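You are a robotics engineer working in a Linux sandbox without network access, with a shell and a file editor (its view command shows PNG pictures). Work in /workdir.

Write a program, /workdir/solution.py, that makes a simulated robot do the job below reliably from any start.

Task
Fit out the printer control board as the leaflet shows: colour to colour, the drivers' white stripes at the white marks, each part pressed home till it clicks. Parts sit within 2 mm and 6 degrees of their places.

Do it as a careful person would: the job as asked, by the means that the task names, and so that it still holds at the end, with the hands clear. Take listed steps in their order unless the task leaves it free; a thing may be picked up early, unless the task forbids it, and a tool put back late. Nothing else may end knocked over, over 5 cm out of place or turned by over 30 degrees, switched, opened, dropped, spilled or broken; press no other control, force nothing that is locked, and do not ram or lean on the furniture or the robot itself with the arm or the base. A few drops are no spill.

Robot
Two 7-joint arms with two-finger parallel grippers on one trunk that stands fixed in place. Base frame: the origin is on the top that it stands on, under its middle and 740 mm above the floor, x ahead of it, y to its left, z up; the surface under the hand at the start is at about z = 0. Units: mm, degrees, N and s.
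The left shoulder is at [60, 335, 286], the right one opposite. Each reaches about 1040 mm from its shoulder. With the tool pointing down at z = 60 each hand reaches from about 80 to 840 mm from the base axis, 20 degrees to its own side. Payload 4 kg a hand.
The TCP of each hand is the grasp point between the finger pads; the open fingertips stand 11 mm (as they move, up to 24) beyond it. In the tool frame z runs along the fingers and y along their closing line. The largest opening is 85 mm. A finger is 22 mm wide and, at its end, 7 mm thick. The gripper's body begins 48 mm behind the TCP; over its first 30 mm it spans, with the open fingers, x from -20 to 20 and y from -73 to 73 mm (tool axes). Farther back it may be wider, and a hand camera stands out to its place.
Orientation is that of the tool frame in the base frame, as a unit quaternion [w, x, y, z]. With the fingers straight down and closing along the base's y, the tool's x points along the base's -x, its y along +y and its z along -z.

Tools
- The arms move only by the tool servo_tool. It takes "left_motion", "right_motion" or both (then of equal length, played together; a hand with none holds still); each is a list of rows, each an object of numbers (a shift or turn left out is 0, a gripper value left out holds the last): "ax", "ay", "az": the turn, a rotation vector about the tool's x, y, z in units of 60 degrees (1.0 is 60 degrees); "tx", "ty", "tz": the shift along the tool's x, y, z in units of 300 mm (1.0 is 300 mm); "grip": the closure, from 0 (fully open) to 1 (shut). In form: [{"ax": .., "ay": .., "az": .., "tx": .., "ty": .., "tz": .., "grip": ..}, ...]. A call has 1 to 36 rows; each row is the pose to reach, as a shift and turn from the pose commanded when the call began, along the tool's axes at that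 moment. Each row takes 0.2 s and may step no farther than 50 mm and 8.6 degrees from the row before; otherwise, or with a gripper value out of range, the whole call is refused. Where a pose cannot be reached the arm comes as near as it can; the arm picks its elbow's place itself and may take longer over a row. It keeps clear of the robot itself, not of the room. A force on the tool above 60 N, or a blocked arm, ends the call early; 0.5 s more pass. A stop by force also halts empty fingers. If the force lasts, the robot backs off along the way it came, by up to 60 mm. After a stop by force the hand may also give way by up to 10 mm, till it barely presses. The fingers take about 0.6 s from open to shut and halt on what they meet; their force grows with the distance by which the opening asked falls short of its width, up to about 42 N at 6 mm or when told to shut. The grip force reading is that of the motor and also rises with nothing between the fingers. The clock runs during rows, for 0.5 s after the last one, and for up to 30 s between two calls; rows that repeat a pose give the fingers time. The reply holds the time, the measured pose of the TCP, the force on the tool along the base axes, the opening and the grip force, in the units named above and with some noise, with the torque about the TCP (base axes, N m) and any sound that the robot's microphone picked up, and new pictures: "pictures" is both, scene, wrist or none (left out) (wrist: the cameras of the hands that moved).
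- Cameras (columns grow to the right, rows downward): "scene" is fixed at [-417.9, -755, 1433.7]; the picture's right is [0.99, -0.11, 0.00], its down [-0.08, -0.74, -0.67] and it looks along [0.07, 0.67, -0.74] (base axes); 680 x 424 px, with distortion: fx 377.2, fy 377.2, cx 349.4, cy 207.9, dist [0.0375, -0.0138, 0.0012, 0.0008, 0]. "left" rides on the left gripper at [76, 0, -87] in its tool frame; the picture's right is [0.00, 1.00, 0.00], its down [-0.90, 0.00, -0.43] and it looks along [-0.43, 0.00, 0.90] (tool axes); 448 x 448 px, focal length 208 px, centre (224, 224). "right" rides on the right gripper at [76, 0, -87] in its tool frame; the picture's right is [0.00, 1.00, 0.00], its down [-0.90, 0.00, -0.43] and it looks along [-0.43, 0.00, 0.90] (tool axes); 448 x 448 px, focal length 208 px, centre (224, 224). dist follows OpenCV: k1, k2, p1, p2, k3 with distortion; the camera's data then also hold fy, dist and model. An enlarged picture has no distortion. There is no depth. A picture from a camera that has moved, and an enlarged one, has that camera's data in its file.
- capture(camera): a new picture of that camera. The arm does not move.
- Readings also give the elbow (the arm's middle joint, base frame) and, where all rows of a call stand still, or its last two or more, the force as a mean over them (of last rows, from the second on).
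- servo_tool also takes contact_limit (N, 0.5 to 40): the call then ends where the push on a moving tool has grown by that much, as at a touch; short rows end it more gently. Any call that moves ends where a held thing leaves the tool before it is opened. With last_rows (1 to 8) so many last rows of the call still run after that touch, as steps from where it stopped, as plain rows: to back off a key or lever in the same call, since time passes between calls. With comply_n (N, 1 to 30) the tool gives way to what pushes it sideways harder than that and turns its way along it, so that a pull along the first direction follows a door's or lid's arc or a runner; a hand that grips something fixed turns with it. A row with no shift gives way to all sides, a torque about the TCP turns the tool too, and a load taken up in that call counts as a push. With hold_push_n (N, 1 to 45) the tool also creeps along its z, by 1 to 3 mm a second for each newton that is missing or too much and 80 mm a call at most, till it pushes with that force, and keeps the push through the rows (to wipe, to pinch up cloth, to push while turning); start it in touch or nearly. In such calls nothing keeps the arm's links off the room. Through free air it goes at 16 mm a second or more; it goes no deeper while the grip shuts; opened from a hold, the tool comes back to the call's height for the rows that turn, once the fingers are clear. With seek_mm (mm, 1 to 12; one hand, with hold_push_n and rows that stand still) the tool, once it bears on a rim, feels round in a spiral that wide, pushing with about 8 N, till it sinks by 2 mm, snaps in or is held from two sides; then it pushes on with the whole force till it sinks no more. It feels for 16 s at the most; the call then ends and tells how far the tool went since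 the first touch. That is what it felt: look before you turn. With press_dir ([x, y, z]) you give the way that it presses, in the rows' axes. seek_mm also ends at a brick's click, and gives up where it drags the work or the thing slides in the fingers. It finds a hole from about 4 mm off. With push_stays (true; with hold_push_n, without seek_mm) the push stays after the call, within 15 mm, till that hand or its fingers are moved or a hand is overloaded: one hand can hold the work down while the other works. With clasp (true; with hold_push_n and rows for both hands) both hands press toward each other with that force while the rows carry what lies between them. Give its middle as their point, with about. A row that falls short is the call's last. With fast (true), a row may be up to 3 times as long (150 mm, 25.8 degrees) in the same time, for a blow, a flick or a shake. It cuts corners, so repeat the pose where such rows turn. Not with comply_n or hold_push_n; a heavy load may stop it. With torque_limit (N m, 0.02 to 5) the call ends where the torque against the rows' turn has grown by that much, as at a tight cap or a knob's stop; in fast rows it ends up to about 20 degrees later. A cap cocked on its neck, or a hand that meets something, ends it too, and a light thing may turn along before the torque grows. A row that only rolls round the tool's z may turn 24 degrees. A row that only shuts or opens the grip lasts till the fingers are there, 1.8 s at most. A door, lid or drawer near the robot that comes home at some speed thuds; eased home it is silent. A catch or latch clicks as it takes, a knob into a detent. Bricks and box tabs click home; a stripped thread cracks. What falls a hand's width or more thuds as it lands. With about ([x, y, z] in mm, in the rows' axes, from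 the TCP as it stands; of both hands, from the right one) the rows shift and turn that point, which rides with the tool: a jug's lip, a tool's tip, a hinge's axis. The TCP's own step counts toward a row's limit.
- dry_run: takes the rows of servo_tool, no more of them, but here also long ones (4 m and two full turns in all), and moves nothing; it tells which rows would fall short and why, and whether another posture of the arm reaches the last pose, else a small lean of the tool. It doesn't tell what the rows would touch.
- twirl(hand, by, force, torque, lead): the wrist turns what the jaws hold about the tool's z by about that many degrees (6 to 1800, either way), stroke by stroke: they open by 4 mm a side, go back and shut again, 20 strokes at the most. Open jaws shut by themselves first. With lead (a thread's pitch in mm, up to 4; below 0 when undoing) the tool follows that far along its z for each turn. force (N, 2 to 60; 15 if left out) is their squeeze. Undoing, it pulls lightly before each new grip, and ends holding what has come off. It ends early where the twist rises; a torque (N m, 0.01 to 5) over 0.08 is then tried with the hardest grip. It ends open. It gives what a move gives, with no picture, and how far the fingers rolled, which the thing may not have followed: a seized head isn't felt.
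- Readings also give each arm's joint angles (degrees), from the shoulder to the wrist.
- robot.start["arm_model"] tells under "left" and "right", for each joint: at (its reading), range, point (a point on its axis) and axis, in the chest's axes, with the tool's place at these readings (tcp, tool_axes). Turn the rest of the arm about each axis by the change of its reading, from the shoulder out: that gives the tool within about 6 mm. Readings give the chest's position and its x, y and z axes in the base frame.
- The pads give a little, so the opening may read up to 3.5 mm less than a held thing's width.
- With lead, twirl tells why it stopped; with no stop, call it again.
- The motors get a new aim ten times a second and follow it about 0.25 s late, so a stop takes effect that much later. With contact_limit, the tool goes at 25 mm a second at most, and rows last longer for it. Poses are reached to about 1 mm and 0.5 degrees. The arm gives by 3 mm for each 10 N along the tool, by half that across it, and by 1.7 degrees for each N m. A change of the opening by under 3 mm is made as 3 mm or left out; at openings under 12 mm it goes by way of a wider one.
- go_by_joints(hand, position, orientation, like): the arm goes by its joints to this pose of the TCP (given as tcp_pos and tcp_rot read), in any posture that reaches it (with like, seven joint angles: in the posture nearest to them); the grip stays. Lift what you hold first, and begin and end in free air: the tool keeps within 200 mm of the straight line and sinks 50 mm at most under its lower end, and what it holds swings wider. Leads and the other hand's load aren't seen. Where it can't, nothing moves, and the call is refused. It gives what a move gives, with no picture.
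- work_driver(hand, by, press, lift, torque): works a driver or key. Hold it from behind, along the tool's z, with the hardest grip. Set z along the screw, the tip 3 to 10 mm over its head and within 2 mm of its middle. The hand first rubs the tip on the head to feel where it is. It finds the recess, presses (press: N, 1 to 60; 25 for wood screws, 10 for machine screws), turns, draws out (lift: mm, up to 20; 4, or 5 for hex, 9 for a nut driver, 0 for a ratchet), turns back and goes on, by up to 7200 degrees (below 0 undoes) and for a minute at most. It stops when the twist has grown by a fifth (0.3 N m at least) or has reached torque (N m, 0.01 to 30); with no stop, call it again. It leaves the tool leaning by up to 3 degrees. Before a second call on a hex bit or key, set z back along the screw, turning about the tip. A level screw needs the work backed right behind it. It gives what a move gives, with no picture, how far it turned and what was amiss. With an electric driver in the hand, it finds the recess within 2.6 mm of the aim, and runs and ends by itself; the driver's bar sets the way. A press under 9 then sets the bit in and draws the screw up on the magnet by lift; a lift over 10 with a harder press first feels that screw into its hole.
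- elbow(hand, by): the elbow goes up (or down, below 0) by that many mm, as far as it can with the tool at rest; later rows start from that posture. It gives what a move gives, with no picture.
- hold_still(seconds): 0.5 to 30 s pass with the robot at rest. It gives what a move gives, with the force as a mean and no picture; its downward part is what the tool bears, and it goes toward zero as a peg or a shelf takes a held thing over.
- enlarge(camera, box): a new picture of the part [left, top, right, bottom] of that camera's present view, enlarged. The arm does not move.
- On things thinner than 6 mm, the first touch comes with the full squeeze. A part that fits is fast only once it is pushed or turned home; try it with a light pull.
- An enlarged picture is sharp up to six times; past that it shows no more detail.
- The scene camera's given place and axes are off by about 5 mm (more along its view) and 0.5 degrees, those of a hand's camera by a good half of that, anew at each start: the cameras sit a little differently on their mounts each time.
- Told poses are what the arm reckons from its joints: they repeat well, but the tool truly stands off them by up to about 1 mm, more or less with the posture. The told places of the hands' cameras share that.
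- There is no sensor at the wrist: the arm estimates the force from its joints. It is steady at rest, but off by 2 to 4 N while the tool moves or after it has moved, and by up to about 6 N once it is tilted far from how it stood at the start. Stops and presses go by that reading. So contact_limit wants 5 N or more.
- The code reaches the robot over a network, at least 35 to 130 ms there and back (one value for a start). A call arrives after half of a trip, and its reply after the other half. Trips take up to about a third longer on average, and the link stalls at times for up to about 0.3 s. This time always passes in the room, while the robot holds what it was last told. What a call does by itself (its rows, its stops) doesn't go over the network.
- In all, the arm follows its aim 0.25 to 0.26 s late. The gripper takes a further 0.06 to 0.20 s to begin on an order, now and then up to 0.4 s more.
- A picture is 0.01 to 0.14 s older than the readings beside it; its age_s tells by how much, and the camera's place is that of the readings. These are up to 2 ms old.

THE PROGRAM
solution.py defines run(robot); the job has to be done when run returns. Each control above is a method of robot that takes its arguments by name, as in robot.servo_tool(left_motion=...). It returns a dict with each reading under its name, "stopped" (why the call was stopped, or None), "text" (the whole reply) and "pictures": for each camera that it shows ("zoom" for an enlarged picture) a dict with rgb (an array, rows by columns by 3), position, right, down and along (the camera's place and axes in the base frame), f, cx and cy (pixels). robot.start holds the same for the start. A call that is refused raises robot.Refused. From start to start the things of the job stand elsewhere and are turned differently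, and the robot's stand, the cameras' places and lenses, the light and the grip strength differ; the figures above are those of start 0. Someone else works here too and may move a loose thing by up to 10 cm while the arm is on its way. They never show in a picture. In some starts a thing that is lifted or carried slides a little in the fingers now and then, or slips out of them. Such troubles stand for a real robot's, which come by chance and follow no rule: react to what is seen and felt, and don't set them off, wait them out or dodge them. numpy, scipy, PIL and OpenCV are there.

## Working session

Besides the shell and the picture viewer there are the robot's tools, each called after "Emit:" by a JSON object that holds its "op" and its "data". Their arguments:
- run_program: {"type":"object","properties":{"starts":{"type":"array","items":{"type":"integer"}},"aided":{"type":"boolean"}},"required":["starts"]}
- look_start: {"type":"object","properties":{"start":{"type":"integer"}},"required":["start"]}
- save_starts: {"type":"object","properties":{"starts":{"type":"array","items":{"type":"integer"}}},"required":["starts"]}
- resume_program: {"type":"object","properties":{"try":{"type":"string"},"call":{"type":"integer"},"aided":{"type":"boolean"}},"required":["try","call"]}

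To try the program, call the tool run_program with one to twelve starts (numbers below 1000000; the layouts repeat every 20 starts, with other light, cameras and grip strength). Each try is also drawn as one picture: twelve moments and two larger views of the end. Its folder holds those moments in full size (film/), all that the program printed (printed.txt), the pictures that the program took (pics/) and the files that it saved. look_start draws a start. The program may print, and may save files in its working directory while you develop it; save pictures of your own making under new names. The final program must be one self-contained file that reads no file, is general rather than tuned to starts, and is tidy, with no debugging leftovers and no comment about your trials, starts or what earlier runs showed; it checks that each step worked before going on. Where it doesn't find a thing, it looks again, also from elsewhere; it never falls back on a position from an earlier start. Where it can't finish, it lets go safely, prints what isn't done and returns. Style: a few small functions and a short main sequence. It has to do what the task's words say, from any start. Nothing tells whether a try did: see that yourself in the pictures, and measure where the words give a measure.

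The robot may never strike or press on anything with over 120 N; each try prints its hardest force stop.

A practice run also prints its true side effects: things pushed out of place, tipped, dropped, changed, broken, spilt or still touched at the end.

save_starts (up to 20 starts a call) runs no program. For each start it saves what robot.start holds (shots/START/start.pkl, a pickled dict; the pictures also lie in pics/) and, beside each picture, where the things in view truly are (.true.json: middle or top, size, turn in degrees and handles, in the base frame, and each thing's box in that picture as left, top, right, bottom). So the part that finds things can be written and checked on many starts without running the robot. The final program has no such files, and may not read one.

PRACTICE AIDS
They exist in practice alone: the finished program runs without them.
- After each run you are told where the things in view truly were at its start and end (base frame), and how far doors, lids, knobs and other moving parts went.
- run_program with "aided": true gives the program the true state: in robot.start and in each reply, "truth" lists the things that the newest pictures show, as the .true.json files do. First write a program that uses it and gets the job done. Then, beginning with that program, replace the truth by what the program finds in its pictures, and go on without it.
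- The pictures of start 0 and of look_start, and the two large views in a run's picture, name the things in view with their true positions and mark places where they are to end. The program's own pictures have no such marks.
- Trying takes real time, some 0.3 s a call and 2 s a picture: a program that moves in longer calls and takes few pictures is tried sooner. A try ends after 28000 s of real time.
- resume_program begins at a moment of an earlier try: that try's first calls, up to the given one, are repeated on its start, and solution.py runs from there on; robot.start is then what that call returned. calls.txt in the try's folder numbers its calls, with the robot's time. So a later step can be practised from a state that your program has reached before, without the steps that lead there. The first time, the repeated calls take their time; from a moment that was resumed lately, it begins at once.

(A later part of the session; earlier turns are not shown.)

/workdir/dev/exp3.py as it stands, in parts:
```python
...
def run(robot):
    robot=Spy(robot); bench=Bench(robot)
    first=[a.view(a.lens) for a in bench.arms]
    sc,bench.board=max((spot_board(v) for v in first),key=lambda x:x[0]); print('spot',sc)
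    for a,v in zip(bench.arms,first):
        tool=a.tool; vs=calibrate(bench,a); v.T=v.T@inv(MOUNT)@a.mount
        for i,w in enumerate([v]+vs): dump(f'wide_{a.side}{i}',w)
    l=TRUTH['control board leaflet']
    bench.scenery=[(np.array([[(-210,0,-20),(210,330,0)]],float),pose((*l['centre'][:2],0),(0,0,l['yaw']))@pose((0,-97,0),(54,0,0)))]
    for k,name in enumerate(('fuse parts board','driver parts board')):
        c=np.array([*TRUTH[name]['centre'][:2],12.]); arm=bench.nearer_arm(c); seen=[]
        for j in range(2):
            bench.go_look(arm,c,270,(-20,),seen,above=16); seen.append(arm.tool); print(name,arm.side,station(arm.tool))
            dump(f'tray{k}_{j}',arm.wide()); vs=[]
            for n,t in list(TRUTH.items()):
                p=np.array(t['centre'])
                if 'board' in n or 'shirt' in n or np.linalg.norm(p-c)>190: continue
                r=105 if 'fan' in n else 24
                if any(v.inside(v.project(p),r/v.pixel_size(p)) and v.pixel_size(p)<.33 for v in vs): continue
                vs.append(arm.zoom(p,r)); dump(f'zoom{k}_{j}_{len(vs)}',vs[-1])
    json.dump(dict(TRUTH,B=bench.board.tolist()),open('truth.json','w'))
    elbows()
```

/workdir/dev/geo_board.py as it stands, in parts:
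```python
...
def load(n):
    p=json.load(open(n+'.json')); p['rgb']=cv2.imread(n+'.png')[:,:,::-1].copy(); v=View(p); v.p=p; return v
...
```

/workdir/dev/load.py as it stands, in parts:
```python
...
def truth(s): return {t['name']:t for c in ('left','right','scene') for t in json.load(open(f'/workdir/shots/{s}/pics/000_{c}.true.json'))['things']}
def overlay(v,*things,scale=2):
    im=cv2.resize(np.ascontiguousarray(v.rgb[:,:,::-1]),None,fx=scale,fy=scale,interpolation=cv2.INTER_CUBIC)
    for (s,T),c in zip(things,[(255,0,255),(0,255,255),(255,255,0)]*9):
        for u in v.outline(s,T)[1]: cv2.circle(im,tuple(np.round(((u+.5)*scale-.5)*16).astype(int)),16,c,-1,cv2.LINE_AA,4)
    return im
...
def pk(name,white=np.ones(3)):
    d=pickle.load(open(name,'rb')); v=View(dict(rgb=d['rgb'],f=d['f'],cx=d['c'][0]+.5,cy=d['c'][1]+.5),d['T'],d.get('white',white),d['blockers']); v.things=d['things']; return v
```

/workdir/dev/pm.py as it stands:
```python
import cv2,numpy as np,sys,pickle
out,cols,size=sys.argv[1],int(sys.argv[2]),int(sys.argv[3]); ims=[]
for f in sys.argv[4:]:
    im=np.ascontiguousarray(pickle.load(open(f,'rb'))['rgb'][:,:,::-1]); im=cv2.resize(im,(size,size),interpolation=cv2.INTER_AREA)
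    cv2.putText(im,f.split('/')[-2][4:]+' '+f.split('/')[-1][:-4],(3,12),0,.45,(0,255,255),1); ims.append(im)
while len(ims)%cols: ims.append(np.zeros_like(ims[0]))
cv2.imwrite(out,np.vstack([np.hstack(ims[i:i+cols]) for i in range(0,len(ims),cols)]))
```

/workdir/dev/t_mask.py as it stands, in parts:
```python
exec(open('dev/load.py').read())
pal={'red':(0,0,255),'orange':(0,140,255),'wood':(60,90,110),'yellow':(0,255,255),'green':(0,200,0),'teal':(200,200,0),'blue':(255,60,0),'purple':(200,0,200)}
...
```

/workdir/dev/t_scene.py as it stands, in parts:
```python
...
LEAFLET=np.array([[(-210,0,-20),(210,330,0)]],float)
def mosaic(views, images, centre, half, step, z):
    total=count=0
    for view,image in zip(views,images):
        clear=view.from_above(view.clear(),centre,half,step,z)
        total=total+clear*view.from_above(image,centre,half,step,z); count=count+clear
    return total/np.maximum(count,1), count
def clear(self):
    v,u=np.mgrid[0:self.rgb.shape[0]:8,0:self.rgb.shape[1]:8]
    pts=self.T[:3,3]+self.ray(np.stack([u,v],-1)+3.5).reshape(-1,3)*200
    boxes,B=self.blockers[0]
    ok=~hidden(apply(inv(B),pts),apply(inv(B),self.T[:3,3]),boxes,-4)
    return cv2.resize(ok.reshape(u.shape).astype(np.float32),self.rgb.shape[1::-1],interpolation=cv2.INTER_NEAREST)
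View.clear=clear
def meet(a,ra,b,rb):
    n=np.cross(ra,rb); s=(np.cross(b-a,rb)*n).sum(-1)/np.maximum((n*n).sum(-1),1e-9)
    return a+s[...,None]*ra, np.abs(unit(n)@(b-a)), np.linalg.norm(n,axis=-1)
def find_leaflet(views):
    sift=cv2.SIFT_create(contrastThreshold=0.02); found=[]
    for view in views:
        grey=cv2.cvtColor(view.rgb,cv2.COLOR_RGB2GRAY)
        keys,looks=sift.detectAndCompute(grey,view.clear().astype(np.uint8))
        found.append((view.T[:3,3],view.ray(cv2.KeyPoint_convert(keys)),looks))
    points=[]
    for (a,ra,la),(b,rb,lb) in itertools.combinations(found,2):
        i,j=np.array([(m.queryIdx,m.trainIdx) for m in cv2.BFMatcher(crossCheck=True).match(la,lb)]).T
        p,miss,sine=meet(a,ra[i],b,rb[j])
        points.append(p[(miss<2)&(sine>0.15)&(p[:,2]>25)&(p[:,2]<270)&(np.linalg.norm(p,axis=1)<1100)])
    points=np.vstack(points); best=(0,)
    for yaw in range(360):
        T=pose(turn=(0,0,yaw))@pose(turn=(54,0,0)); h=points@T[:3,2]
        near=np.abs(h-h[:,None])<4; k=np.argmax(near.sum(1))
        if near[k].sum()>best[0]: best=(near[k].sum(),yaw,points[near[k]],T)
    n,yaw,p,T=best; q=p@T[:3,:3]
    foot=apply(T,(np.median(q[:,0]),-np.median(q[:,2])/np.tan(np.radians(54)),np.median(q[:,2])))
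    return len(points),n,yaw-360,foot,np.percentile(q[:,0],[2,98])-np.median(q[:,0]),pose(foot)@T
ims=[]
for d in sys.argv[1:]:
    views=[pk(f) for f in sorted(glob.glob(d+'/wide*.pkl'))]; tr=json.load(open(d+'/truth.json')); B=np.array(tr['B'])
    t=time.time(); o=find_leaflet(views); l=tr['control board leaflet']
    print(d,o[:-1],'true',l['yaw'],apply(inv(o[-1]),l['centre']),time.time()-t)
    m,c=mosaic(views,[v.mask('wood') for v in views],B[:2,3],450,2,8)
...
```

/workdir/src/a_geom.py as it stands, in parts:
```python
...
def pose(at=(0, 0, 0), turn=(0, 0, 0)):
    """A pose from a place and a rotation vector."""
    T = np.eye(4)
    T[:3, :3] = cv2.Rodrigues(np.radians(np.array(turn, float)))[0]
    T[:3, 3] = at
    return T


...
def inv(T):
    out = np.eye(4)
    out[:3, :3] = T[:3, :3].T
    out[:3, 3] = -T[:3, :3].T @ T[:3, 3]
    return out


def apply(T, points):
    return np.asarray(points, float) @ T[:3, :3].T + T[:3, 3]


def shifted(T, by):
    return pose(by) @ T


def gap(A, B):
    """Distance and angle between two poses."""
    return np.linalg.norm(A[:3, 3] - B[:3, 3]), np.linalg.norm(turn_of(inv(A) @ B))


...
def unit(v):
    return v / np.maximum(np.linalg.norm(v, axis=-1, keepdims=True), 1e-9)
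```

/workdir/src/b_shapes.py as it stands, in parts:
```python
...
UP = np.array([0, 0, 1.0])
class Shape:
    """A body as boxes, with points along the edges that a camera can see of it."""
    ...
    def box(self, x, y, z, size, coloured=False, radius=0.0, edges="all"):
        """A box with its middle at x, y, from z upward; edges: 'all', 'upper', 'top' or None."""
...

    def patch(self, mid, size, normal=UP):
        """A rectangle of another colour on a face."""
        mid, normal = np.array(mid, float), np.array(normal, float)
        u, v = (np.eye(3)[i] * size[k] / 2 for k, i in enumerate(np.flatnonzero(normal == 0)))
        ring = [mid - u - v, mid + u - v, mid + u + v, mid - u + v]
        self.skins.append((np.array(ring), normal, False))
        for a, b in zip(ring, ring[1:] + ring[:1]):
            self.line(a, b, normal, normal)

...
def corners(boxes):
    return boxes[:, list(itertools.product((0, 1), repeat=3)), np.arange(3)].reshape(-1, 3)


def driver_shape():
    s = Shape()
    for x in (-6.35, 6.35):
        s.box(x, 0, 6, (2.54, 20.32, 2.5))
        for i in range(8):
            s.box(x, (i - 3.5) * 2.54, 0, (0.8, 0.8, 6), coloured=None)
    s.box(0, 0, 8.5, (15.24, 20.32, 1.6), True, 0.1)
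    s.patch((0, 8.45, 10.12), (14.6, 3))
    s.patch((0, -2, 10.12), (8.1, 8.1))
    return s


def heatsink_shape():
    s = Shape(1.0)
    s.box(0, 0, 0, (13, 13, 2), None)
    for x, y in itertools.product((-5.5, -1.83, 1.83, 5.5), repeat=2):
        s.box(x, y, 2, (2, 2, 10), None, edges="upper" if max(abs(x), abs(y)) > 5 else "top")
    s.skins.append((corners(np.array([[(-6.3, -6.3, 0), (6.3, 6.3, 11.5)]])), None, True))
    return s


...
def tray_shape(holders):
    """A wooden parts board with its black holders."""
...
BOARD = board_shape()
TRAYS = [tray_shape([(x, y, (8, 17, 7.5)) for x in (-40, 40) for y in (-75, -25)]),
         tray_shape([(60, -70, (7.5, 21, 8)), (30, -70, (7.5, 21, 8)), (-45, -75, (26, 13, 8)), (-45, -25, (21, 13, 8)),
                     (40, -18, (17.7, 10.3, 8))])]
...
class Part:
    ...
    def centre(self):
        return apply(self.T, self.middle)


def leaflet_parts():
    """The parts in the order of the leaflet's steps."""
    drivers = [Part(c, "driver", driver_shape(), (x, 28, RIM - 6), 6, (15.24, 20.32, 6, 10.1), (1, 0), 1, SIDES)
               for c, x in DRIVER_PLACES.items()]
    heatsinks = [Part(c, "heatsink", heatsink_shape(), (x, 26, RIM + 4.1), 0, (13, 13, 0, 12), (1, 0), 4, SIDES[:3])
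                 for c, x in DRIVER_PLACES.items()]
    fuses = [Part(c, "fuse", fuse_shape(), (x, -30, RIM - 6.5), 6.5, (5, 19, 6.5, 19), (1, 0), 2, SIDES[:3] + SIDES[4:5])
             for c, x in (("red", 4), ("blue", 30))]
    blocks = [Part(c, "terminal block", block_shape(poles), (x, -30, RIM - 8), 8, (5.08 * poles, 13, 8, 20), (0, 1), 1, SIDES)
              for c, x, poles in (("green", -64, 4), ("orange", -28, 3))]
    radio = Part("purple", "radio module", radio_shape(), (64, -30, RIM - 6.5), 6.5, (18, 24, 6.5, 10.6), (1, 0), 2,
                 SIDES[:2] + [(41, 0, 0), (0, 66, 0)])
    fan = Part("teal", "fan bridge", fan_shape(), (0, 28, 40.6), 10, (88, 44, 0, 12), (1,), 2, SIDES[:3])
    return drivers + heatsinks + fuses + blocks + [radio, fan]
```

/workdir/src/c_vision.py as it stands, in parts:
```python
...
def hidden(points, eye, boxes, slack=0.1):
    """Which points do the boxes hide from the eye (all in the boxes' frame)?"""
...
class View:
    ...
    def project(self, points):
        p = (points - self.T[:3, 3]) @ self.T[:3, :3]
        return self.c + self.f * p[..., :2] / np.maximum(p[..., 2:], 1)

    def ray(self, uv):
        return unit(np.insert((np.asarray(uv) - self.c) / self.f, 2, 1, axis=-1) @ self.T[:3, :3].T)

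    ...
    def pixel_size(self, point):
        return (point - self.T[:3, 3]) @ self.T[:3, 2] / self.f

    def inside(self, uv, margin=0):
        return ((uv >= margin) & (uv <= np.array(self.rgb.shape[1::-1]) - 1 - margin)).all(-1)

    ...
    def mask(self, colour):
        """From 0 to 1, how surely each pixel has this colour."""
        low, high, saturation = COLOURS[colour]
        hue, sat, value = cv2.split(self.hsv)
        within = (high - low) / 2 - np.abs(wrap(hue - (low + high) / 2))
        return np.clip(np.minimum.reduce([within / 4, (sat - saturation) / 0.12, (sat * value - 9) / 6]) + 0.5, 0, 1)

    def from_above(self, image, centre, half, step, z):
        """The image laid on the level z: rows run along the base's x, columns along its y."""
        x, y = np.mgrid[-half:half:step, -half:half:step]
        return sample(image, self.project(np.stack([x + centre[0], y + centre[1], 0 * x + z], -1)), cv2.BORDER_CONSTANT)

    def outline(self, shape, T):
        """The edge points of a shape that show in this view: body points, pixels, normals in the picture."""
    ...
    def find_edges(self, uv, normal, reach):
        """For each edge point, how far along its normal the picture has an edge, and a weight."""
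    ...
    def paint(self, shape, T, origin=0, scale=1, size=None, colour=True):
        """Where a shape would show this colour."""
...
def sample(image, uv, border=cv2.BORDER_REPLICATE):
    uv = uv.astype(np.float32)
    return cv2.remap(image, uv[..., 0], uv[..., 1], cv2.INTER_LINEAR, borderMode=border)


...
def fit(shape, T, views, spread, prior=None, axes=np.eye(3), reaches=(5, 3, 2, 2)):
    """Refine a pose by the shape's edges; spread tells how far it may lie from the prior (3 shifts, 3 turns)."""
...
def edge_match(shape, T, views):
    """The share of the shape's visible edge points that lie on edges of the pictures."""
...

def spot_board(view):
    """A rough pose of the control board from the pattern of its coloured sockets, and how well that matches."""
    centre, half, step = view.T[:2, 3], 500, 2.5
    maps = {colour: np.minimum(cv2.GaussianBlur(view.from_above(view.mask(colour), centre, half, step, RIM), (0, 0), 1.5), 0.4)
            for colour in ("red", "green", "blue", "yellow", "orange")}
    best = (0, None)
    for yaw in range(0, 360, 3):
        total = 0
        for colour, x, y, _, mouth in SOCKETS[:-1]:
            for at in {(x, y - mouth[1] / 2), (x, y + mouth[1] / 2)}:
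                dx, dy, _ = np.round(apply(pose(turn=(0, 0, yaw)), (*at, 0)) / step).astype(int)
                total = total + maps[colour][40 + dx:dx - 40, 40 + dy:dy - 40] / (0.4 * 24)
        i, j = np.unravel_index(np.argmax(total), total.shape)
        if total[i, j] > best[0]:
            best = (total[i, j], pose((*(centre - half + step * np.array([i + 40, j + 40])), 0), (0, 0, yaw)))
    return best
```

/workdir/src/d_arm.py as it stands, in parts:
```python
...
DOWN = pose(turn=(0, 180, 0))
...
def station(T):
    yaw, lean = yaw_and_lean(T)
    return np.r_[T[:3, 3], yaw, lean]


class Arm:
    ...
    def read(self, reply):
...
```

View /workdir/dev/m.png

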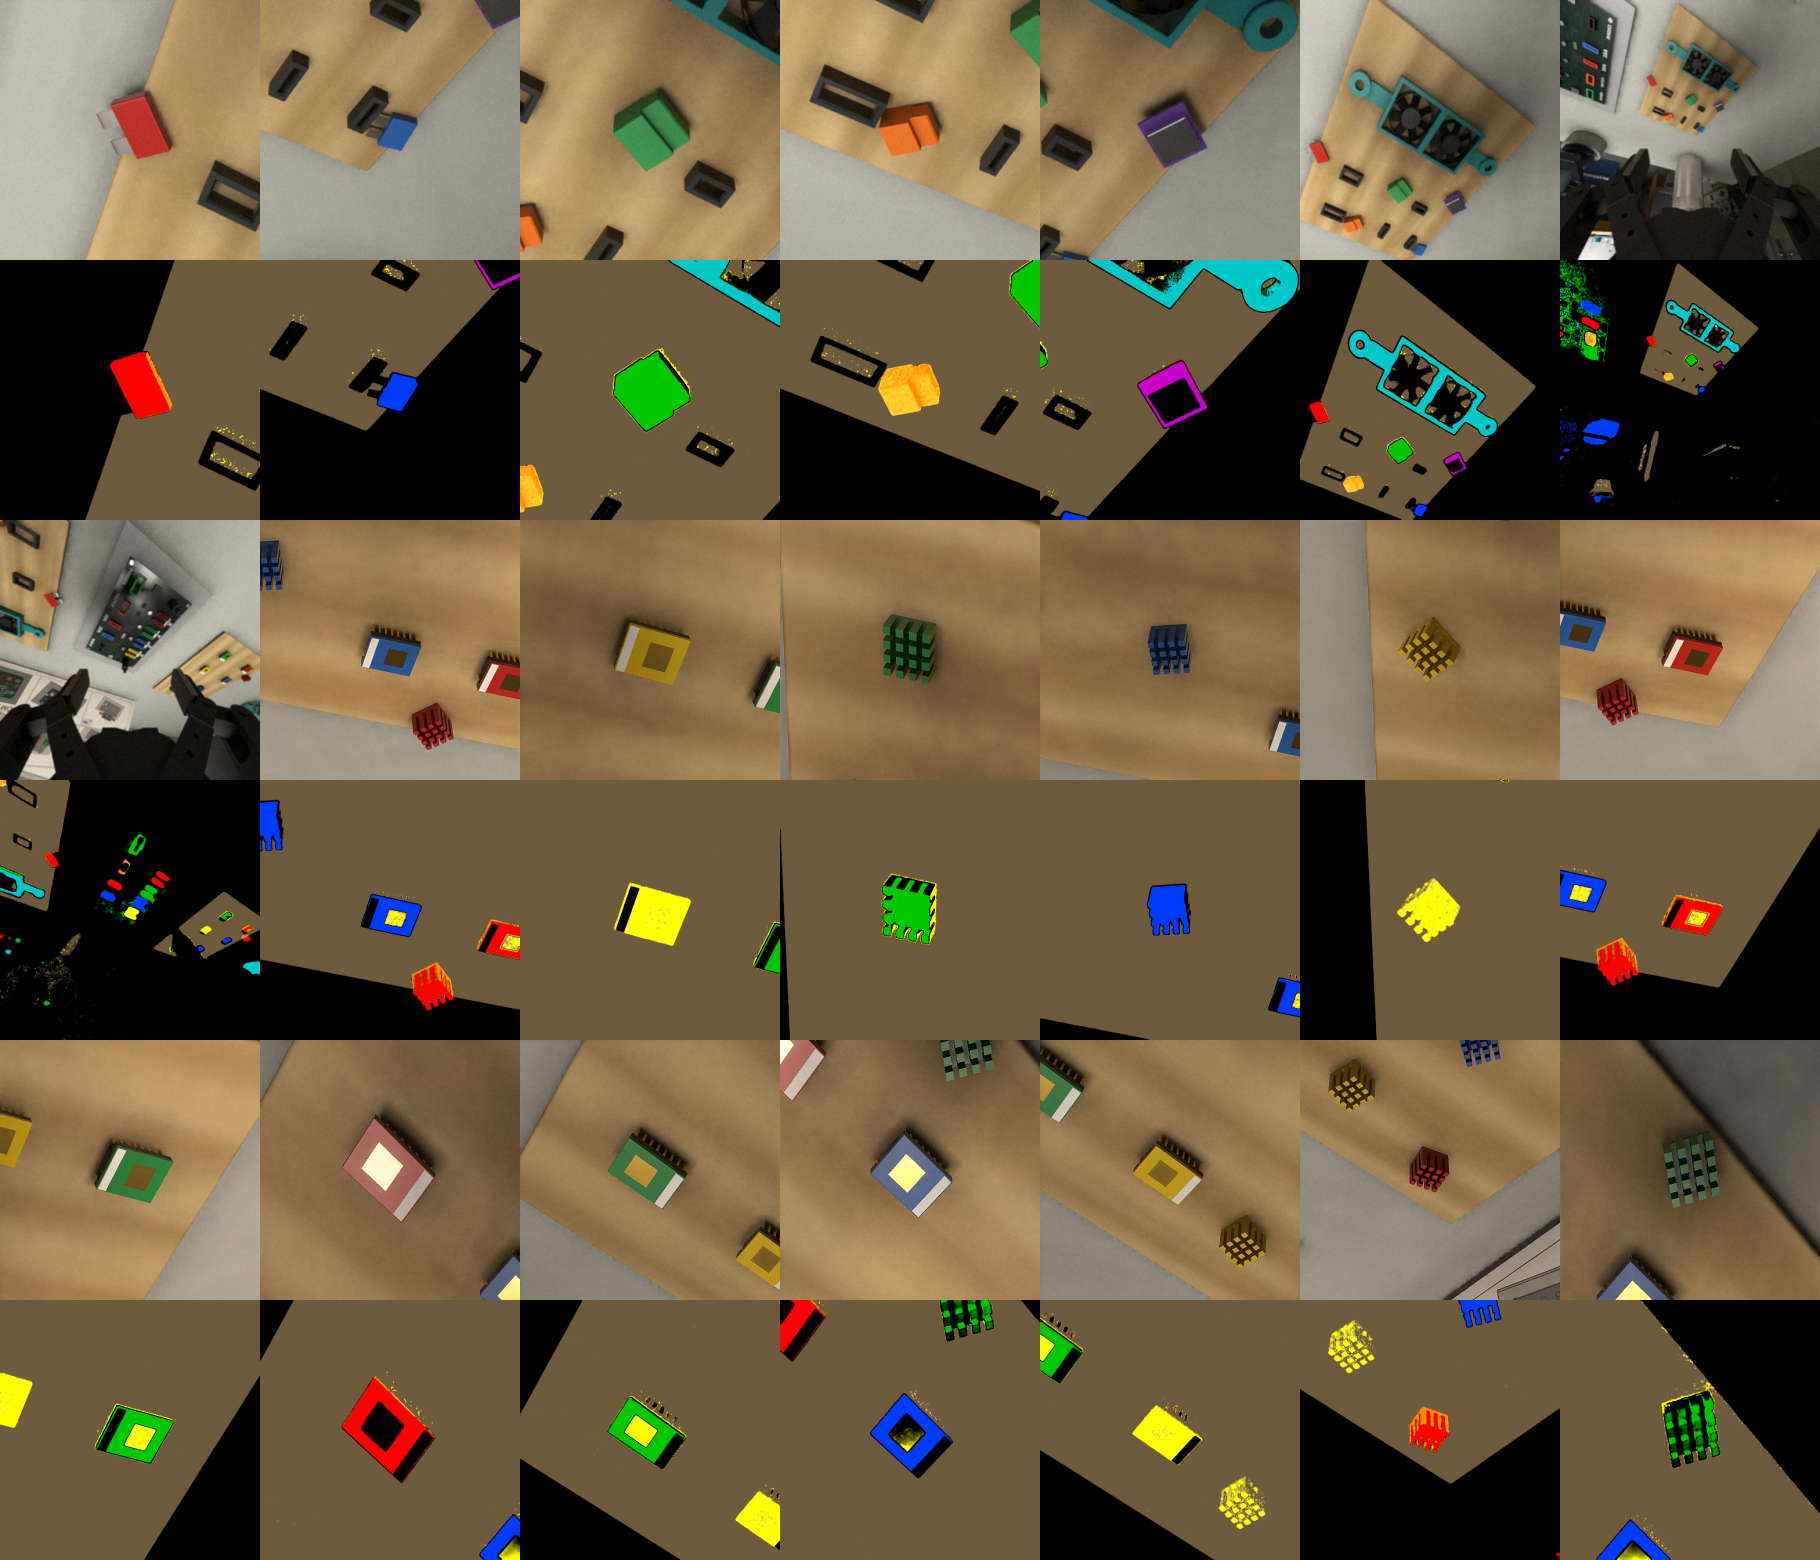

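```bash
cd /workdir && python3 - <<'E'
p='src/c_vision.py'; s=open(p).read()
s=s.replace('''        return np.clip(np.minimum.reduce([within / 4, (sat - saturation) / 0.12, (sat * value - 9) / 6]) + 0.5, 0, 1)
''','''        strength = sat * value - (24 if colour == "wood" else 12)
        return np.clip(np.minimum.reduce([within / 4, (sat - saturation) / 0.12, strength / 6]) + 0.5, 0, 1)

    def clear(self):
        """1 where the hand's own fingers are not in the way."""
        v, u = np.mgrid[4:self.rgb.shape[0]:8, 4:self.rgb.shape[1]:8]
        boxes, B = self.blockers[0]
        eye, far = self.T[:3, 3], self.T[:3, 3] + 200 * self.ray(np.c_[u.ravel(), v.ravel()])
        free = ~hidden(apply(inv(B), far), apply(inv(B), eye), boxes, slack=-4)
        return cv2.resize(free.reshape(u.shape).astype(np.float32), self.rgb.shape[1::-1], interpolation=cv2.INTER_NEAREST)
''')
a=s.index('def spot_board'); spot=s[a:]; s=s[:a].rstrip()+'\n'
open(p,'w').write(s)
open('src/cc_find.py','w').write('''

# ---------------------------------------------------------------- finding things in pictures

'''+spot+'''

def mosaic(views, images, centre, half, step, z):
    """The mean of the images, laid on the level z."""
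    clear = [view.from_above(view.clear(), centre, half, step, z) for view in views]
    total = sum(c * view.from_above(image, centre, half, step, z) for c, view, image in zip(clear, views, images))
    return total / np.maximum(sum(clear), 1)


def spot_trays(views, centre):
    """The poses of the two wooden parts boards: first as rectangles, then told apart and turned by their holders."""
    half, step = 560, 2.5
    wood = mosaic(views, [view.mask("wood") for view in views], centre, half, step, 8)
    grid = np.insert(np.mgrid[-64:65, -64:65].transpose(1, 2, 0) * step, 2, 0, axis=2)
    beyond = [(np.abs(grid @ pose(turn=(0, 0, yaw))[:3, :2]) - (85, 110)).max(2) for yaw in range(0, 180, 2)]
    scores = np.array([cv2.filter2D(wood, -1, (b < 0) / (b < 0).sum() - 0.3 * (np.abs(b - 6) < 6) / (np.abs(b - 6) < 6).sum(),
                                    borderType=cv2.BORDER_CONSTANT) for b in beyond])
    found = []
    while len(found) < 2 and scores.max() > 0.45:
        k, i, j = np.unravel_index(np.argmax(scores), scores.shape)
        scores[:, max(i - 60, 0):i + 60, max(j - 60, 0):j + 60] = 0
        T = pose((*(centre[:2] - half + step * np.array([i, j])), 0), (0, 0, 2 * k))
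        found.append(fit(tray_shape([]), T, views, (5, 5, 0.1, 0.05, 0.05, 3), reaches=(4, 3, 2)))

    def holders_seen(shape, T):
        tops = apply(T, corners(shape.boxes[1:]).reshape(-1, 8, 3)[:, 1::2] * 0.8 + shape.boxes[1:].mean(1)[:, None] * 0.2)
        return -sample(wood, (tops[..., 1::-1] - centre[1::-1] + half) / step).mean()

    choices = [[max(((shape, T @ pose(turn=(0, 0, a))) for a in (0, 180)), key=lambda c: holders_seen(*c))
                for shape, T in zip(shapes, found)] for shapes in (TRAYS, TRAYS[::-1])]
    return max(choices, key=lambda trays: sum(holders_seen(*tray) for tray in trays))


def meet(eyes, rays):
    """The point nearest to the rays from these eyes."""
    across = np.eye(3) - rays[..., None] * rays[..., None, :]
    return np.linalg.solve(across.sum(-3) + 1e-9 * np.eye(3), (across @ eyes[..., None]).sum(-3))[..., 0]


def spot_leaflet(views):
    """The slanted leaflet as a body, from the print that several views show of it; None if it is not seen."""
    sift, marks, points = cv2.SIFT_create(contrastThreshold=0.02), [], [np.zeros((0, 3))]
    for view in views:
        keys, looks = sift.detectAndCompute(cv2.cvtColor(view.rgb, cv2.COLOR_RGB2GRAY), view.clear().astype(np.uint8))
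        if len(keys) > 1:
            marks.append((view.T[:3, 3], view.ray(cv2.KeyPoint_convert(keys)), looks))
    for (a, rays_a, looks_a), (b, rays_b, looks_b) in itertools.combinations(marks, 2):
        pairs = np.array([(rays_a[m.queryIdx], rays_b[m.trainIdx]) for m in cv2.BFMatcher(crossCheck=True).match(looks_a, looks_b)])
        normal, p = np.cross(pairs[:, 0], pairs[:, 1]), meet(np.array([a, b]), pairs)
        points.append(p[(np.abs(unit(normal) @ (b - a)) < 2) & (np.linalg.norm(normal, axis=1) > 0.15) & (np.abs(p[:, 2] - 150) < 120)])
    points, best = np.vstack(points), []
    for yaw in range(360 if len(points) else 0):
        T = pose(turn=(0, 0, yaw)) @ pose(turn=(54, 0, 0))
        local = points @ T[:3, :3]
        near = np.abs(local[:, 2] - local[:, 2, None]) < 4
        if near.sum(1).max() > len(best):
            best, slant = local[near[np.argmax(near.sum(1))]], T
    if len(best) < 15:
        return None
    (low, _, _), (_, _, face), (high, _, _) = np.percentile(best, [5, 50, 95], axis=0)
    foot = -face / np.tan(np.radians(54))
    return np.array([[(min(low, high - 420), foot, face - 30), (max(high, low + 420), foot + 335, face + 4)]]), slant


class Glimpse:
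    """The small part of a view in which a part may lie, with the mask of the part's colour."""

    def __init__(self, view, mask, point, radius):
        self.view, self.scale = view, 16 * view.pixel_size(point) / radius
        self.origin = view.project(point) - 32 / self.scale
        uv = np.mgrid[:64, :64][::-1].transpose(1, 2, 0) / self.scale + self.origin
        self.mask = sample(cv2.GaussianBlur(mask, (0, 0), 0.35 / self.scale), uv, cv2.BORDER_CONSTANT)

    def overlap(self, shape, T):
        """How well the shape's colour covers the mask, for each shift in the picture (none in the middle)."""
        body = self.view.paint(shape, T, self.origin + 10 / self.scale, 3 * self.scale, (132, 132))
        body = cv2.resize(body.astype(np.float32), (44, 44), interpolation=cv2.INTER_AREA)
        both, around = (cv2.matchTemplate(self.mask, image, cv2.TM_CCORR) for image in (body, cv2.dilate(body, np.ones((9, 9)))))
        return both / (body.sum() + around - both + 1)


def recognise(part, point, views, masks, turns):
    """The best pose of a part near this point among the given turns, and a score from 0 to 1."""
    glimpses = [Glimpse(view, mask, point, part.radius) for view, mask in zip(views, masks)]
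    eyes, tried = np.array([view.T[:3, 3] for view in views]), []
    for R in turns:
        T = pose(point) @ R @ pose(-part.middle)
        peaks = [cv2.minMaxLoc(g.overlap(part.shape, T))[1::2] for g in glimpses]
        rays = np.array([g.view.ray(g.origin + (np.array(at) + 22) / g.scale) for g, (_, at) in zip(glimpses, peaks)])
        tried.append((np.mean([value for value, _ in peaks]), shifted(T, meet(eyes, rays) - point)))
    tried.sort(key=lambda t: -t[0])
    best, starts = (0, None), []
    for value, T in tried:
        if value < max(0.35, tried[0][0] - 0.12) or len(starts) == 8:
            break
        if all(gap(T, other)[1] > 25 for other in starts):
            starts.append(T)
            T = fit(part.shape, T, views, (3, 3, 3, 6, 6, 12), reaches=(7, 5, 3, 2, 2))
            best = max(best, (likeness(part, T, views, masks), T), key=lambda b: b[0])
    return best


def likeness(part, T, views, masks):
    """From 0 to 1, how well colour and edges agree with the part at this pose."""
    cover = [Glimpse(view, mask, apply(T, part.middle), part.radius).overlap(part.shape, T)[10, 10] for view, mask in zip(views, masks)]
    return (np.mean(cover) + edge_match(part.shape, T, views)) / 2


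def resting_turns(part):
    return [pose(turn=(0, 0, yaw)) @ rest for rest in part.rests for yaw in range(0, 360, 12)]


def colour_spots(views, masks, centre, half, size):
    """Places where all the views show a blob of the masks, the strongest first."""
    step, levels = 2.0, (6, 14, 22, 30, 38)
    blobs = np.array([np.sqrt(np.sort([cv2.GaussianBlur(view.from_above(mask, centre, half, step, z), (0, 0), size / 2.5 / step)
                                       for view, mask in zip(views, masks)], axis=0)[-2:].prod(0)) for z in levels])
    spots, (x, y) = [], np.mgrid[-half:half:step, -half:half:step]
    while len(spots) < 5 and blobs.max() > 0.12:
        k, i, j = np.unravel_index(np.argmax(blobs), blobs.shape)
        spots.append(np.array([centre[0] + x[i, j], centre[1] + y[i, j], levels[k]]))
        blobs[:, np.hypot(x - x[i, j], y - y[i, j]) < 1.4 * size] = 0
    return spots
''')
p='src/b_shapes.py'; s=open(p).read()
s=s.replace('''def driver_shape():''','''def driver_shape(colour):''').replace('''    s.patch((0, -2, 10.12), (8.1, 8.1))
''','''    s.patch((0, -2, 10.12), (8.1, 8.1), coloured=colour == "yellow")  # the gold pad
''').replace('driver_shape(), (x','driver_shape(c), (x').replace('def patch(self, mid, size, normal=UP):','def patch(self, mid, size, normal=UP, coloured=False):').replace('self.skins.append((np.array(ring), normal, False))','self.skins.append((np.array(ring), normal, coloured))')
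open(p,'w').write(s)
E
mv src/cc_find.py src/d_find.py; mv src/d_arm.py src/e_arm.py; mv src/e_grasp.py src/f_grasp.py; mv src/f_bench.py src/g_bench.py; ls src
cat > dev/t_find.py <<'E'
exec(open('dev/load.py').read())
NAME={'driver':'%s stepper driver','heatsink':'%s heat sink','fuse':'%s fuse','terminal block':'%s terminal block'}
def tname(p): return NAME[p.kind]%p.colour if p.kind in NAME else p.kind
ims=[]
for d in sys.argv[1:]:
    views=[pk(f) for f in sorted(glob.glob(d+'/wide*.pkl'))]; tr=json.load(open(d+'/truth.json')); B=np.array(tr['B'])
    t=time.time(); trays=spot_trays(views,B[:3,3]); print(d,'trays',time.time()-t)
    for sh,T in trays: n=('driver parts board','fuse parts board')[TRAYS.index(sh)]; print('  ',n,station(T@DOWN)[:4],tr[n]['centre'],tr[n]['yaw'])
    L=spot_leaflet(views); print('  leaf',L[0].ravel(),apply(inv(L[1]),tr['control board leaflet']['centre']))
    parts=leaflet_parts(); t=time.time()
    for k,n in enumerate(('fuse parts board','driver parts board')):
        c=np.array(tr[n]['centre']); W=[pk(f'{d}/tray{k}_{j}.pkl') for j in range(2)]
        Z=[[pk(f) for f in glob.glob(f'{d}/zoom{k}_{j}_*.pkl')]+[W[j]] for j in range(2)]
        res=[]
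        for p in parts:
            masks=[w.mask(p.colour)*w.clear()*(1-cv2.dilate(w.paint(BOARD,B,colour=p.colour),np.ones((5,5)))) for w in W]
            for sp in colour_spots(W,masks,c,190,p.radius):
                vs=[min(z,key=lambda v: v.pixel_size(sp)+10*(not v.inside(v.project(sp),p.radius/v.pixel_size(sp)))) for z in Z]
                sc,T=recognise(p,sp,vs,[v.mask(p.colour) for v in vs],resting_turns(p))
                if T is not None: res.append((sc,p,T,vs))
        res.sort(key=lambda r:-r[0]); used=[]
        for sc,p,T,vs in res:
            cen=apply(T,p.middle); e=cen-tr[tname(p)]['centre']
            if p.T is None and sc>.5 and all(np.linalg.norm(cen-u)>10 for u in used):
                p.T=T; used.append(cen); print(f'   {p.name:22} {sc:.2f} em {edge_match(p.shape,T,vs):.2f}',e.round(1),'up',T[2,:3],'low %.1f'%apply(T,corners(p.shape.boxes))[:,2].min(),'yaw %.0f'%np.degrees(np.arctan2(T[1,0],T[0,0])),tr[tname(p)]['yaw'])
                if k==0:
                  for v in vs:
                    o=overlay(v,(p.shape,T),*trays); u=(v.project(cen)*2).astype(int); r=int(p.radius*1.3/v.pixel_size(cen)*2); o=cv2.getRectSubPix(o,(2*r,2*r),tuple(map(float,u))); ims.append(cv2.resize(o,(160,160),interpolation=cv2.INTER_AREA))
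            elif sc>.5: print(f'        (also {p.name} {sc:.2f})',e.round(0))
    print('  missing',[p.name for p in parts if p.T is None],time.time()-t)
n=12
while len(ims)%n: ims.append(ims[0]*0)
cv2.imwrite('dev/m.png',np.vstack([np.hstack(ims[i:i+n]) for i in range(0,len(ims),n)]))
E
python3 dev/t_find.py runs/014_start12 runs/014_start3
```

```text
a_geom.py
b_shapes.py
c_vision.py
d_find.py
e_arm.py
f_grasp.py
g_bench.py
runs/014_start12 trays 0.9433600902557373
   driver parts board [308.5  254.49  -0.03 -90.12] [308.0, 255.0, 8.0] -90.0
   fuse parts board [ 307.42 -193.38   -0.     89.79] [308.0, -195.0, 8.0] -90.0
  leaf [-263.28  290.75 -430.18  300.02  625.75 -396.18] [  34.52  460.68 -407.8 ]
   blue fuse              0.75 em 0.67 [-0.2 -0.3 -0.6] up [-1.   -0.01 -0.01] low 7.7 yaw 137 -144.0
        (also blue fuse 0.75) [-0. -0. -1.]
   red fuse               0.74 em 0.67 [ 0.5 -0.7 -1.1] up [-1.    0.02 -0.  ] low 7.2 yaw 48 77.0
   orange terminal block  0.73 em 0.56 [ 0.2 -0.5 -1.3] up [0.02 1.   0.02] low 7.0 yaw -137 -137.0
   green terminal block   0.71 em 0.60 [-0.  -0.9 -0.9] up [ 0.    1.   -0.02] low 7.4 yaw -114 -114.0
   purple radio module    0.65 em 0.65 [-0.2 -0.9  0.2] up [ 0.03 -0.03  1.  ] low 8.1 yaw 153 -26.0
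        (also purple radio module 0.65) [-0. -1.  0.]
   yellow driver          0.77 em 0.71 [-0.2 -0.2  0.1] up [-0.01  0.    1.  ] low 7.9 yaw -90 -90.0
   blue driver            0.73 em 0.71 [-0.2 -0.2  0.1] up [-0.01  0.01  1.  ] low 7.8 yaw -90 -90.0
   red heatsink           0.71 em 0.79 [-0.2 -0.3  0.1] up [0. 0. 1.] low 8.1 yaw 49 139.0
   blue heatsink          0.69 em 0.69 [-0.1  0.  -0.2] up [ 0.02 -0.01  1.  ] low 7.6 yaw 109 -161.0
   green driver           0.64 em 0.57 [ 0.  -0.2  0.3] up [-0.02  0.03  1.  ] low 7.8 yaw -89 -90.0
   green heatsink         0.62 em 0.62 [-0.3 -0.9  1.6] up [0.02 0.01 1.  ] low 9.4 yaw -176 -176.0
   red driver             0.61 em 0.54 [ 0.4 -0.   1.1] up [-0.    0.02  1.  ] low 8.9 yaw -90 -90.0
   yellow heatsink        0.59 em 0.57 [-0.4 -1.2  1.9] up [-0.02 -0.01  1.  ] low 9.7 yaw -133 47.0
        (also red heatsink 0.52) [ 1. -3.  3.]
  missing ['teal fan bridge'] 29.09988045692444
runs/014_start3 trays 0.7651326656341553
   driver parts board [297.77   9.05  -0.03 -90.43] [298.0, 9.0, 8.0] -91.0
   fuse parts board [ 308.51 -444.43   -0.04  -89.83] [308.0, -445.0, 8.0] -90.0
  leaf [-106.24  283.51 -420.22  565.35  618.51 -386.22] [ 164.29  454.04 -398.66]
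   red fuse               0.74 em 0.77 [ 0.1  0.2 -0.1] up [-1.   -0.01  0.01] low 8.3 yaw -10 -128.0
   orange terminal block  0.71 em 0.52 [ 0.2 -0.2 -0.3] up [0.   1.   0.06] low 8.0 yaw -76 -76.0
   purple radio module    0.70 em 0.75 [0.1 0.  0.2] up [-0.01 -0.    1.  ] low 10.2 yaw -90 -90.0
   green terminal block   0.68 em 0.54 [-0.3 -0.3  0.9] up [ 0.02 -0.01 -1.  ] low 0.6 yaw 2 -179.0
   blue fuse              0.64 em 0.48 [0.1 0.4 0.1] up [-1.    0.01 -0.04] low 8.2 yaw -161 -142.0
        (also red fuse 0.61) [ 5.  5. -0.]
        (also blue driver 0.51) [  50. -529.    4.]
   yellow driver          0.75 em 0.67 [-0.4  0.   0.1] up [-0.01 -0.01  1.  ] low 7.9 yaw -91 -91.0
   blue driver            0.74 em 0.72 [-0.9  0.   0.2] up [0.   0.01 1.  ] low 8.0 yaw -91 -91.0
   green driver           0.74 em 0.71 [-0.5 -0.7  0.5] up [ 0.01 -0.02  1.  ] low 8.2 yaw -90 -91.0
   blue heatsink          0.71 em 0.69 [-0.3  0.3  0.5] up [0. 0. 1.] low 8.4 yaw -172 -82.0
   yellow heatsink        0.68 em 0.68 [-0.3  0.2  0.3] up [0. 0. 1.] low 8.2 yaw -107 -17.0
   green heatsink         0.65 em 0.71 [-1.  -0.4  0.2] up [ 0. -0.  1.] low 8.2 yaw -83 7.0
   red heatsink           0.63 em 0.68 [-0.7 -0.   0.2] up [-0.    0.01  1.  ] low 8.2 yaw 44 -136.0
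   red driver             0.59 em 0.45 [-0.6 -0.8  0.5] up [0.04 0.02 1.  ] low 8.0 yaw -87 -91.0
  missing ['teal fan bridge'] 29.252759218215942
```

View /workdir/dev/m.png

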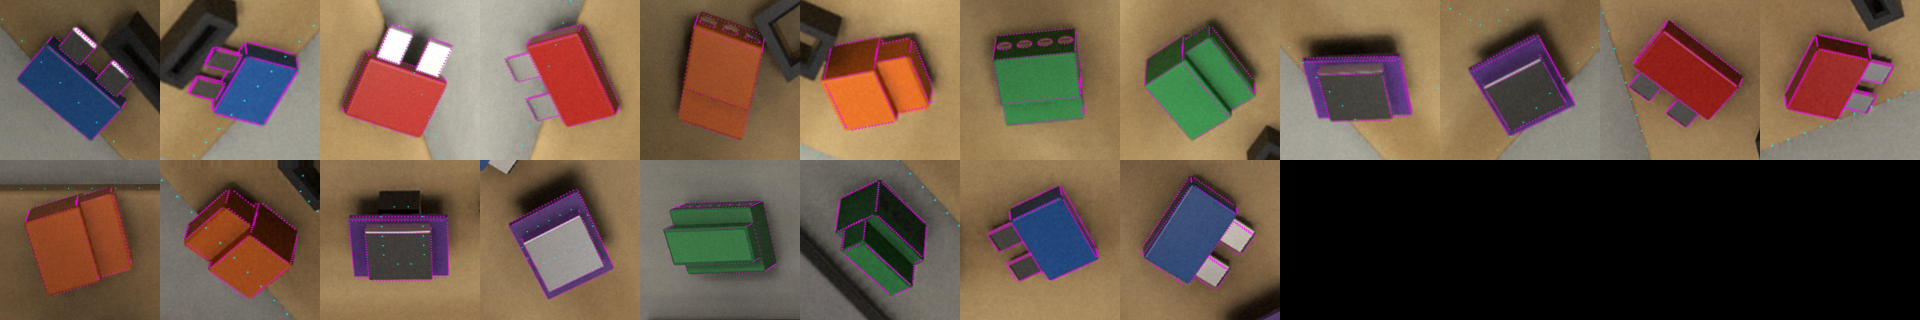

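```bash
cd /workdir && cat > dev/t_tray.py <<'E'
exec(open('dev/load.py').read())
ims=[]
for d in ('runs/014_start12','runs/014_start3','runs/014_start7'):
    tr=json.load(open(d+'/truth.json')); c=np.array(tr['fuse parts board']['centre']); T=pose((*c[:2],0),(0,0,-90))
    W=[pk(f) for f in glob.glob(d+'/zoom0*.pkl')]; W=[w for w in W if w.f>900]
    m=sum(w.from_above(w.rgb.astype(np.float32),c+(-55,0,0),85,.25,16) for w in W)/np.maximum(sum(w.from_above(np.ones(w.rgb.shape,np.float32),c+(-55,0,0),85,.25,16) for w in W),.5)
    m=np.ascontiguousarray(m[:,:,::-1]*1.3).clip(0,255).astype(np.uint8)
    for b in TRAYS[1].boxes[1:]:
        p=((apply(T,b)-c-(-55,0,0))[:,1::-1]+85)*4; cv2.rectangle(m,tuple(p[0].astype(int)),tuple(p[1].astype(int)),(255,0,255))
    ims.append(m[:480])
cv2.imwrite('dev/m2.png',np.hstack(ims))
E
python3 dev/t_tray.py
```

```text
(no output)
```

View /workdir/dev/m2.png

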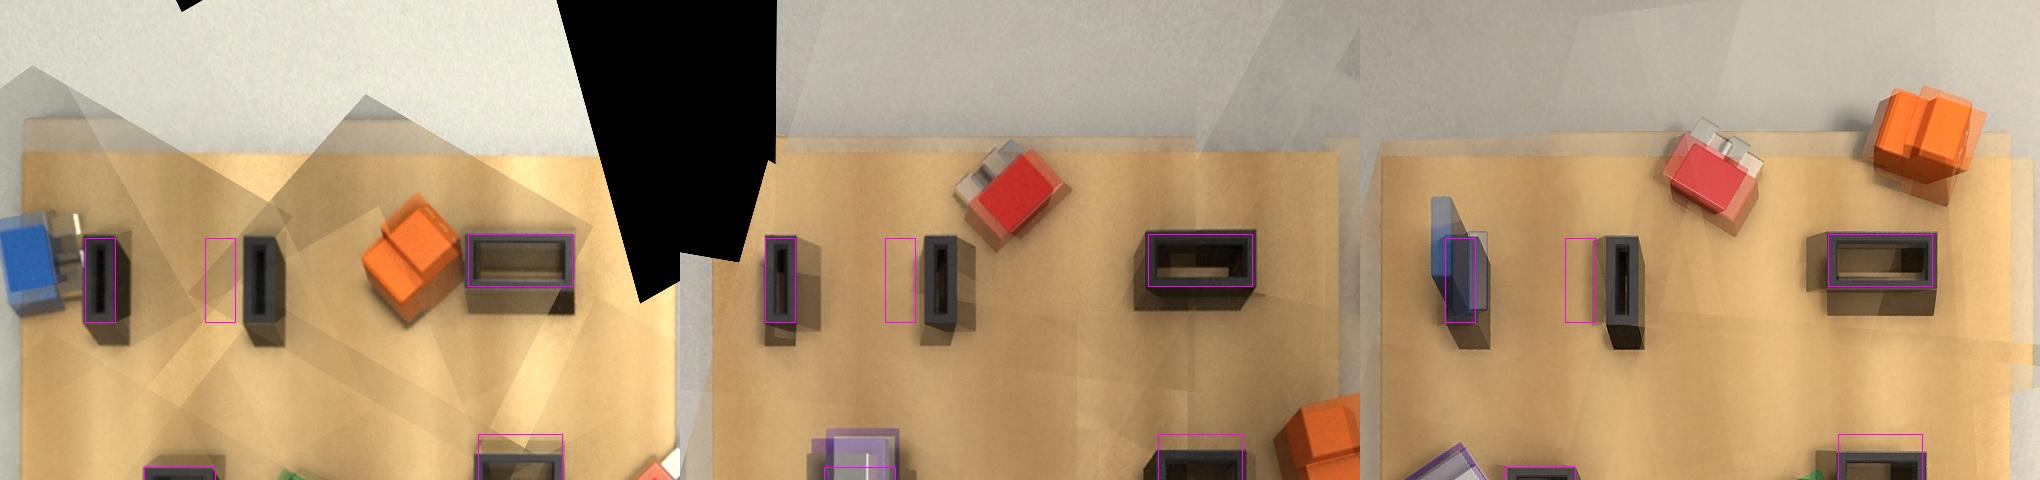

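```bash
cd /workdir && cat > dev/t_hold.py <<'E'
exec(open('dev/load.py').read())
from scipy.optimize import minimize
D=[]
for d in ('runs/014_start12','runs/014_start3','runs/014_start7','runs/013_start0'):
    tr=json.load(open(d+'/truth.json')); c=np.array(tr['fuse parts board']['centre']); T=pose((*c[:2],0),(0,0,-90))
    D.append((T,[w for w in (pk(f) for f in glob.glob(d+'/zoom0*.pkl')) if w.f>900]))
def shape(p):
    s=Shape(); s.box(p[0],p[1],8,p[2:5],edges='upper'); return s
for p0 in [(60,-70,8,21.5,8),(20,-70,8,21.5,8),(-45,-75,26.5,13.5,8),(-45,-20,21.5,13.5,8),(40,-18,17.7,10.3,8)]:
    p=np.array(p0,float)
    for reach in (6,4,3,3):
        F=[]
        for T,W in D:
            for w in W:
                if not w.inside(w.project(apply(T,(p[0],p[1],12))),80): continue
                pts,uv,n=w.outline(shape(p),T); o,wt=w.find_edges(uv,n,reach)
                rel=(pts-(p[0],p[1],8))/p[2:5]; F.append((w,T,rel,uv+o[:,None]*n,n,wt))
        f=lambda q: np.concatenate([((w.project(apply(T,rel*q[2:5]+(q[0],q[1],8)))-uv)*n).sum(1)*wt for w,T,rel,uv,n,wt in F])
        p=least_squares(f,p,loss='cauchy').x
    print(p,len(F))
E
python3 dev/t_hold.py; ls runs/014_start13/zoom0* runs/013_start0/zoom0*; python3 dev/pm.py dev/m.png 7 260 runs/014_start13/zoom0*.pkl runs/013_start0/zoom0*.pkl
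```

```text
[ 60.14 -70.38   8.06  22.23   7.71] 6
[ 20.02 -69.99   8.04  21.99   7.75] 6
[-45.16 -70.82  27.02  13.93  12.38] 3
[-45.11 -20.17  22.5   14.31   8.17] 5
[ 40.1  -17.9   17.17  10.25   7.86] 11
runs/013_start0/zoom0_0_1.pkl
runs/013_start0/zoom0_0_2.pkl
runs/013_start0/zoom0_0_3.pkl
runs/013_start0/zoom0_0_4.pkl
runs/013_start0/zoom0_0_5.pkl
runs/013_start0/zoom0_0_6.pkl
runs/013_start0/zoom0_1_1.pkl
runs/013_start0/zoom0_1_2.pkl
runs/013_start0/zoom0_1_3.pkl
runs/013_start0/zoom0_1_4.pkl
runs/013_start0/zoom0_1_5.pkl
runs/013_start0/zoom0_1_6.pkl
runs/014_start13/zoom0_0_1.pkl
runs/014_start13/zoom0_0_2.pkl
runs/014_start13/zoom0_0_3.pkl
runs/014_start13/zoom0_0_4.pkl
runs/014_start13/zoom0_0_5.pkl
runs/014_start13/zoom0_1_1.pkl
runs/014_start13/zoom0_1_2.pkl
runs/014_start13/zoom0_1_3.pkl
runs/014_start13/zoom0_1_4.pkl
runs/014_start13/zoom0_1_5.pkl
runs/014_start13/zoom0_1_6.pkl
```

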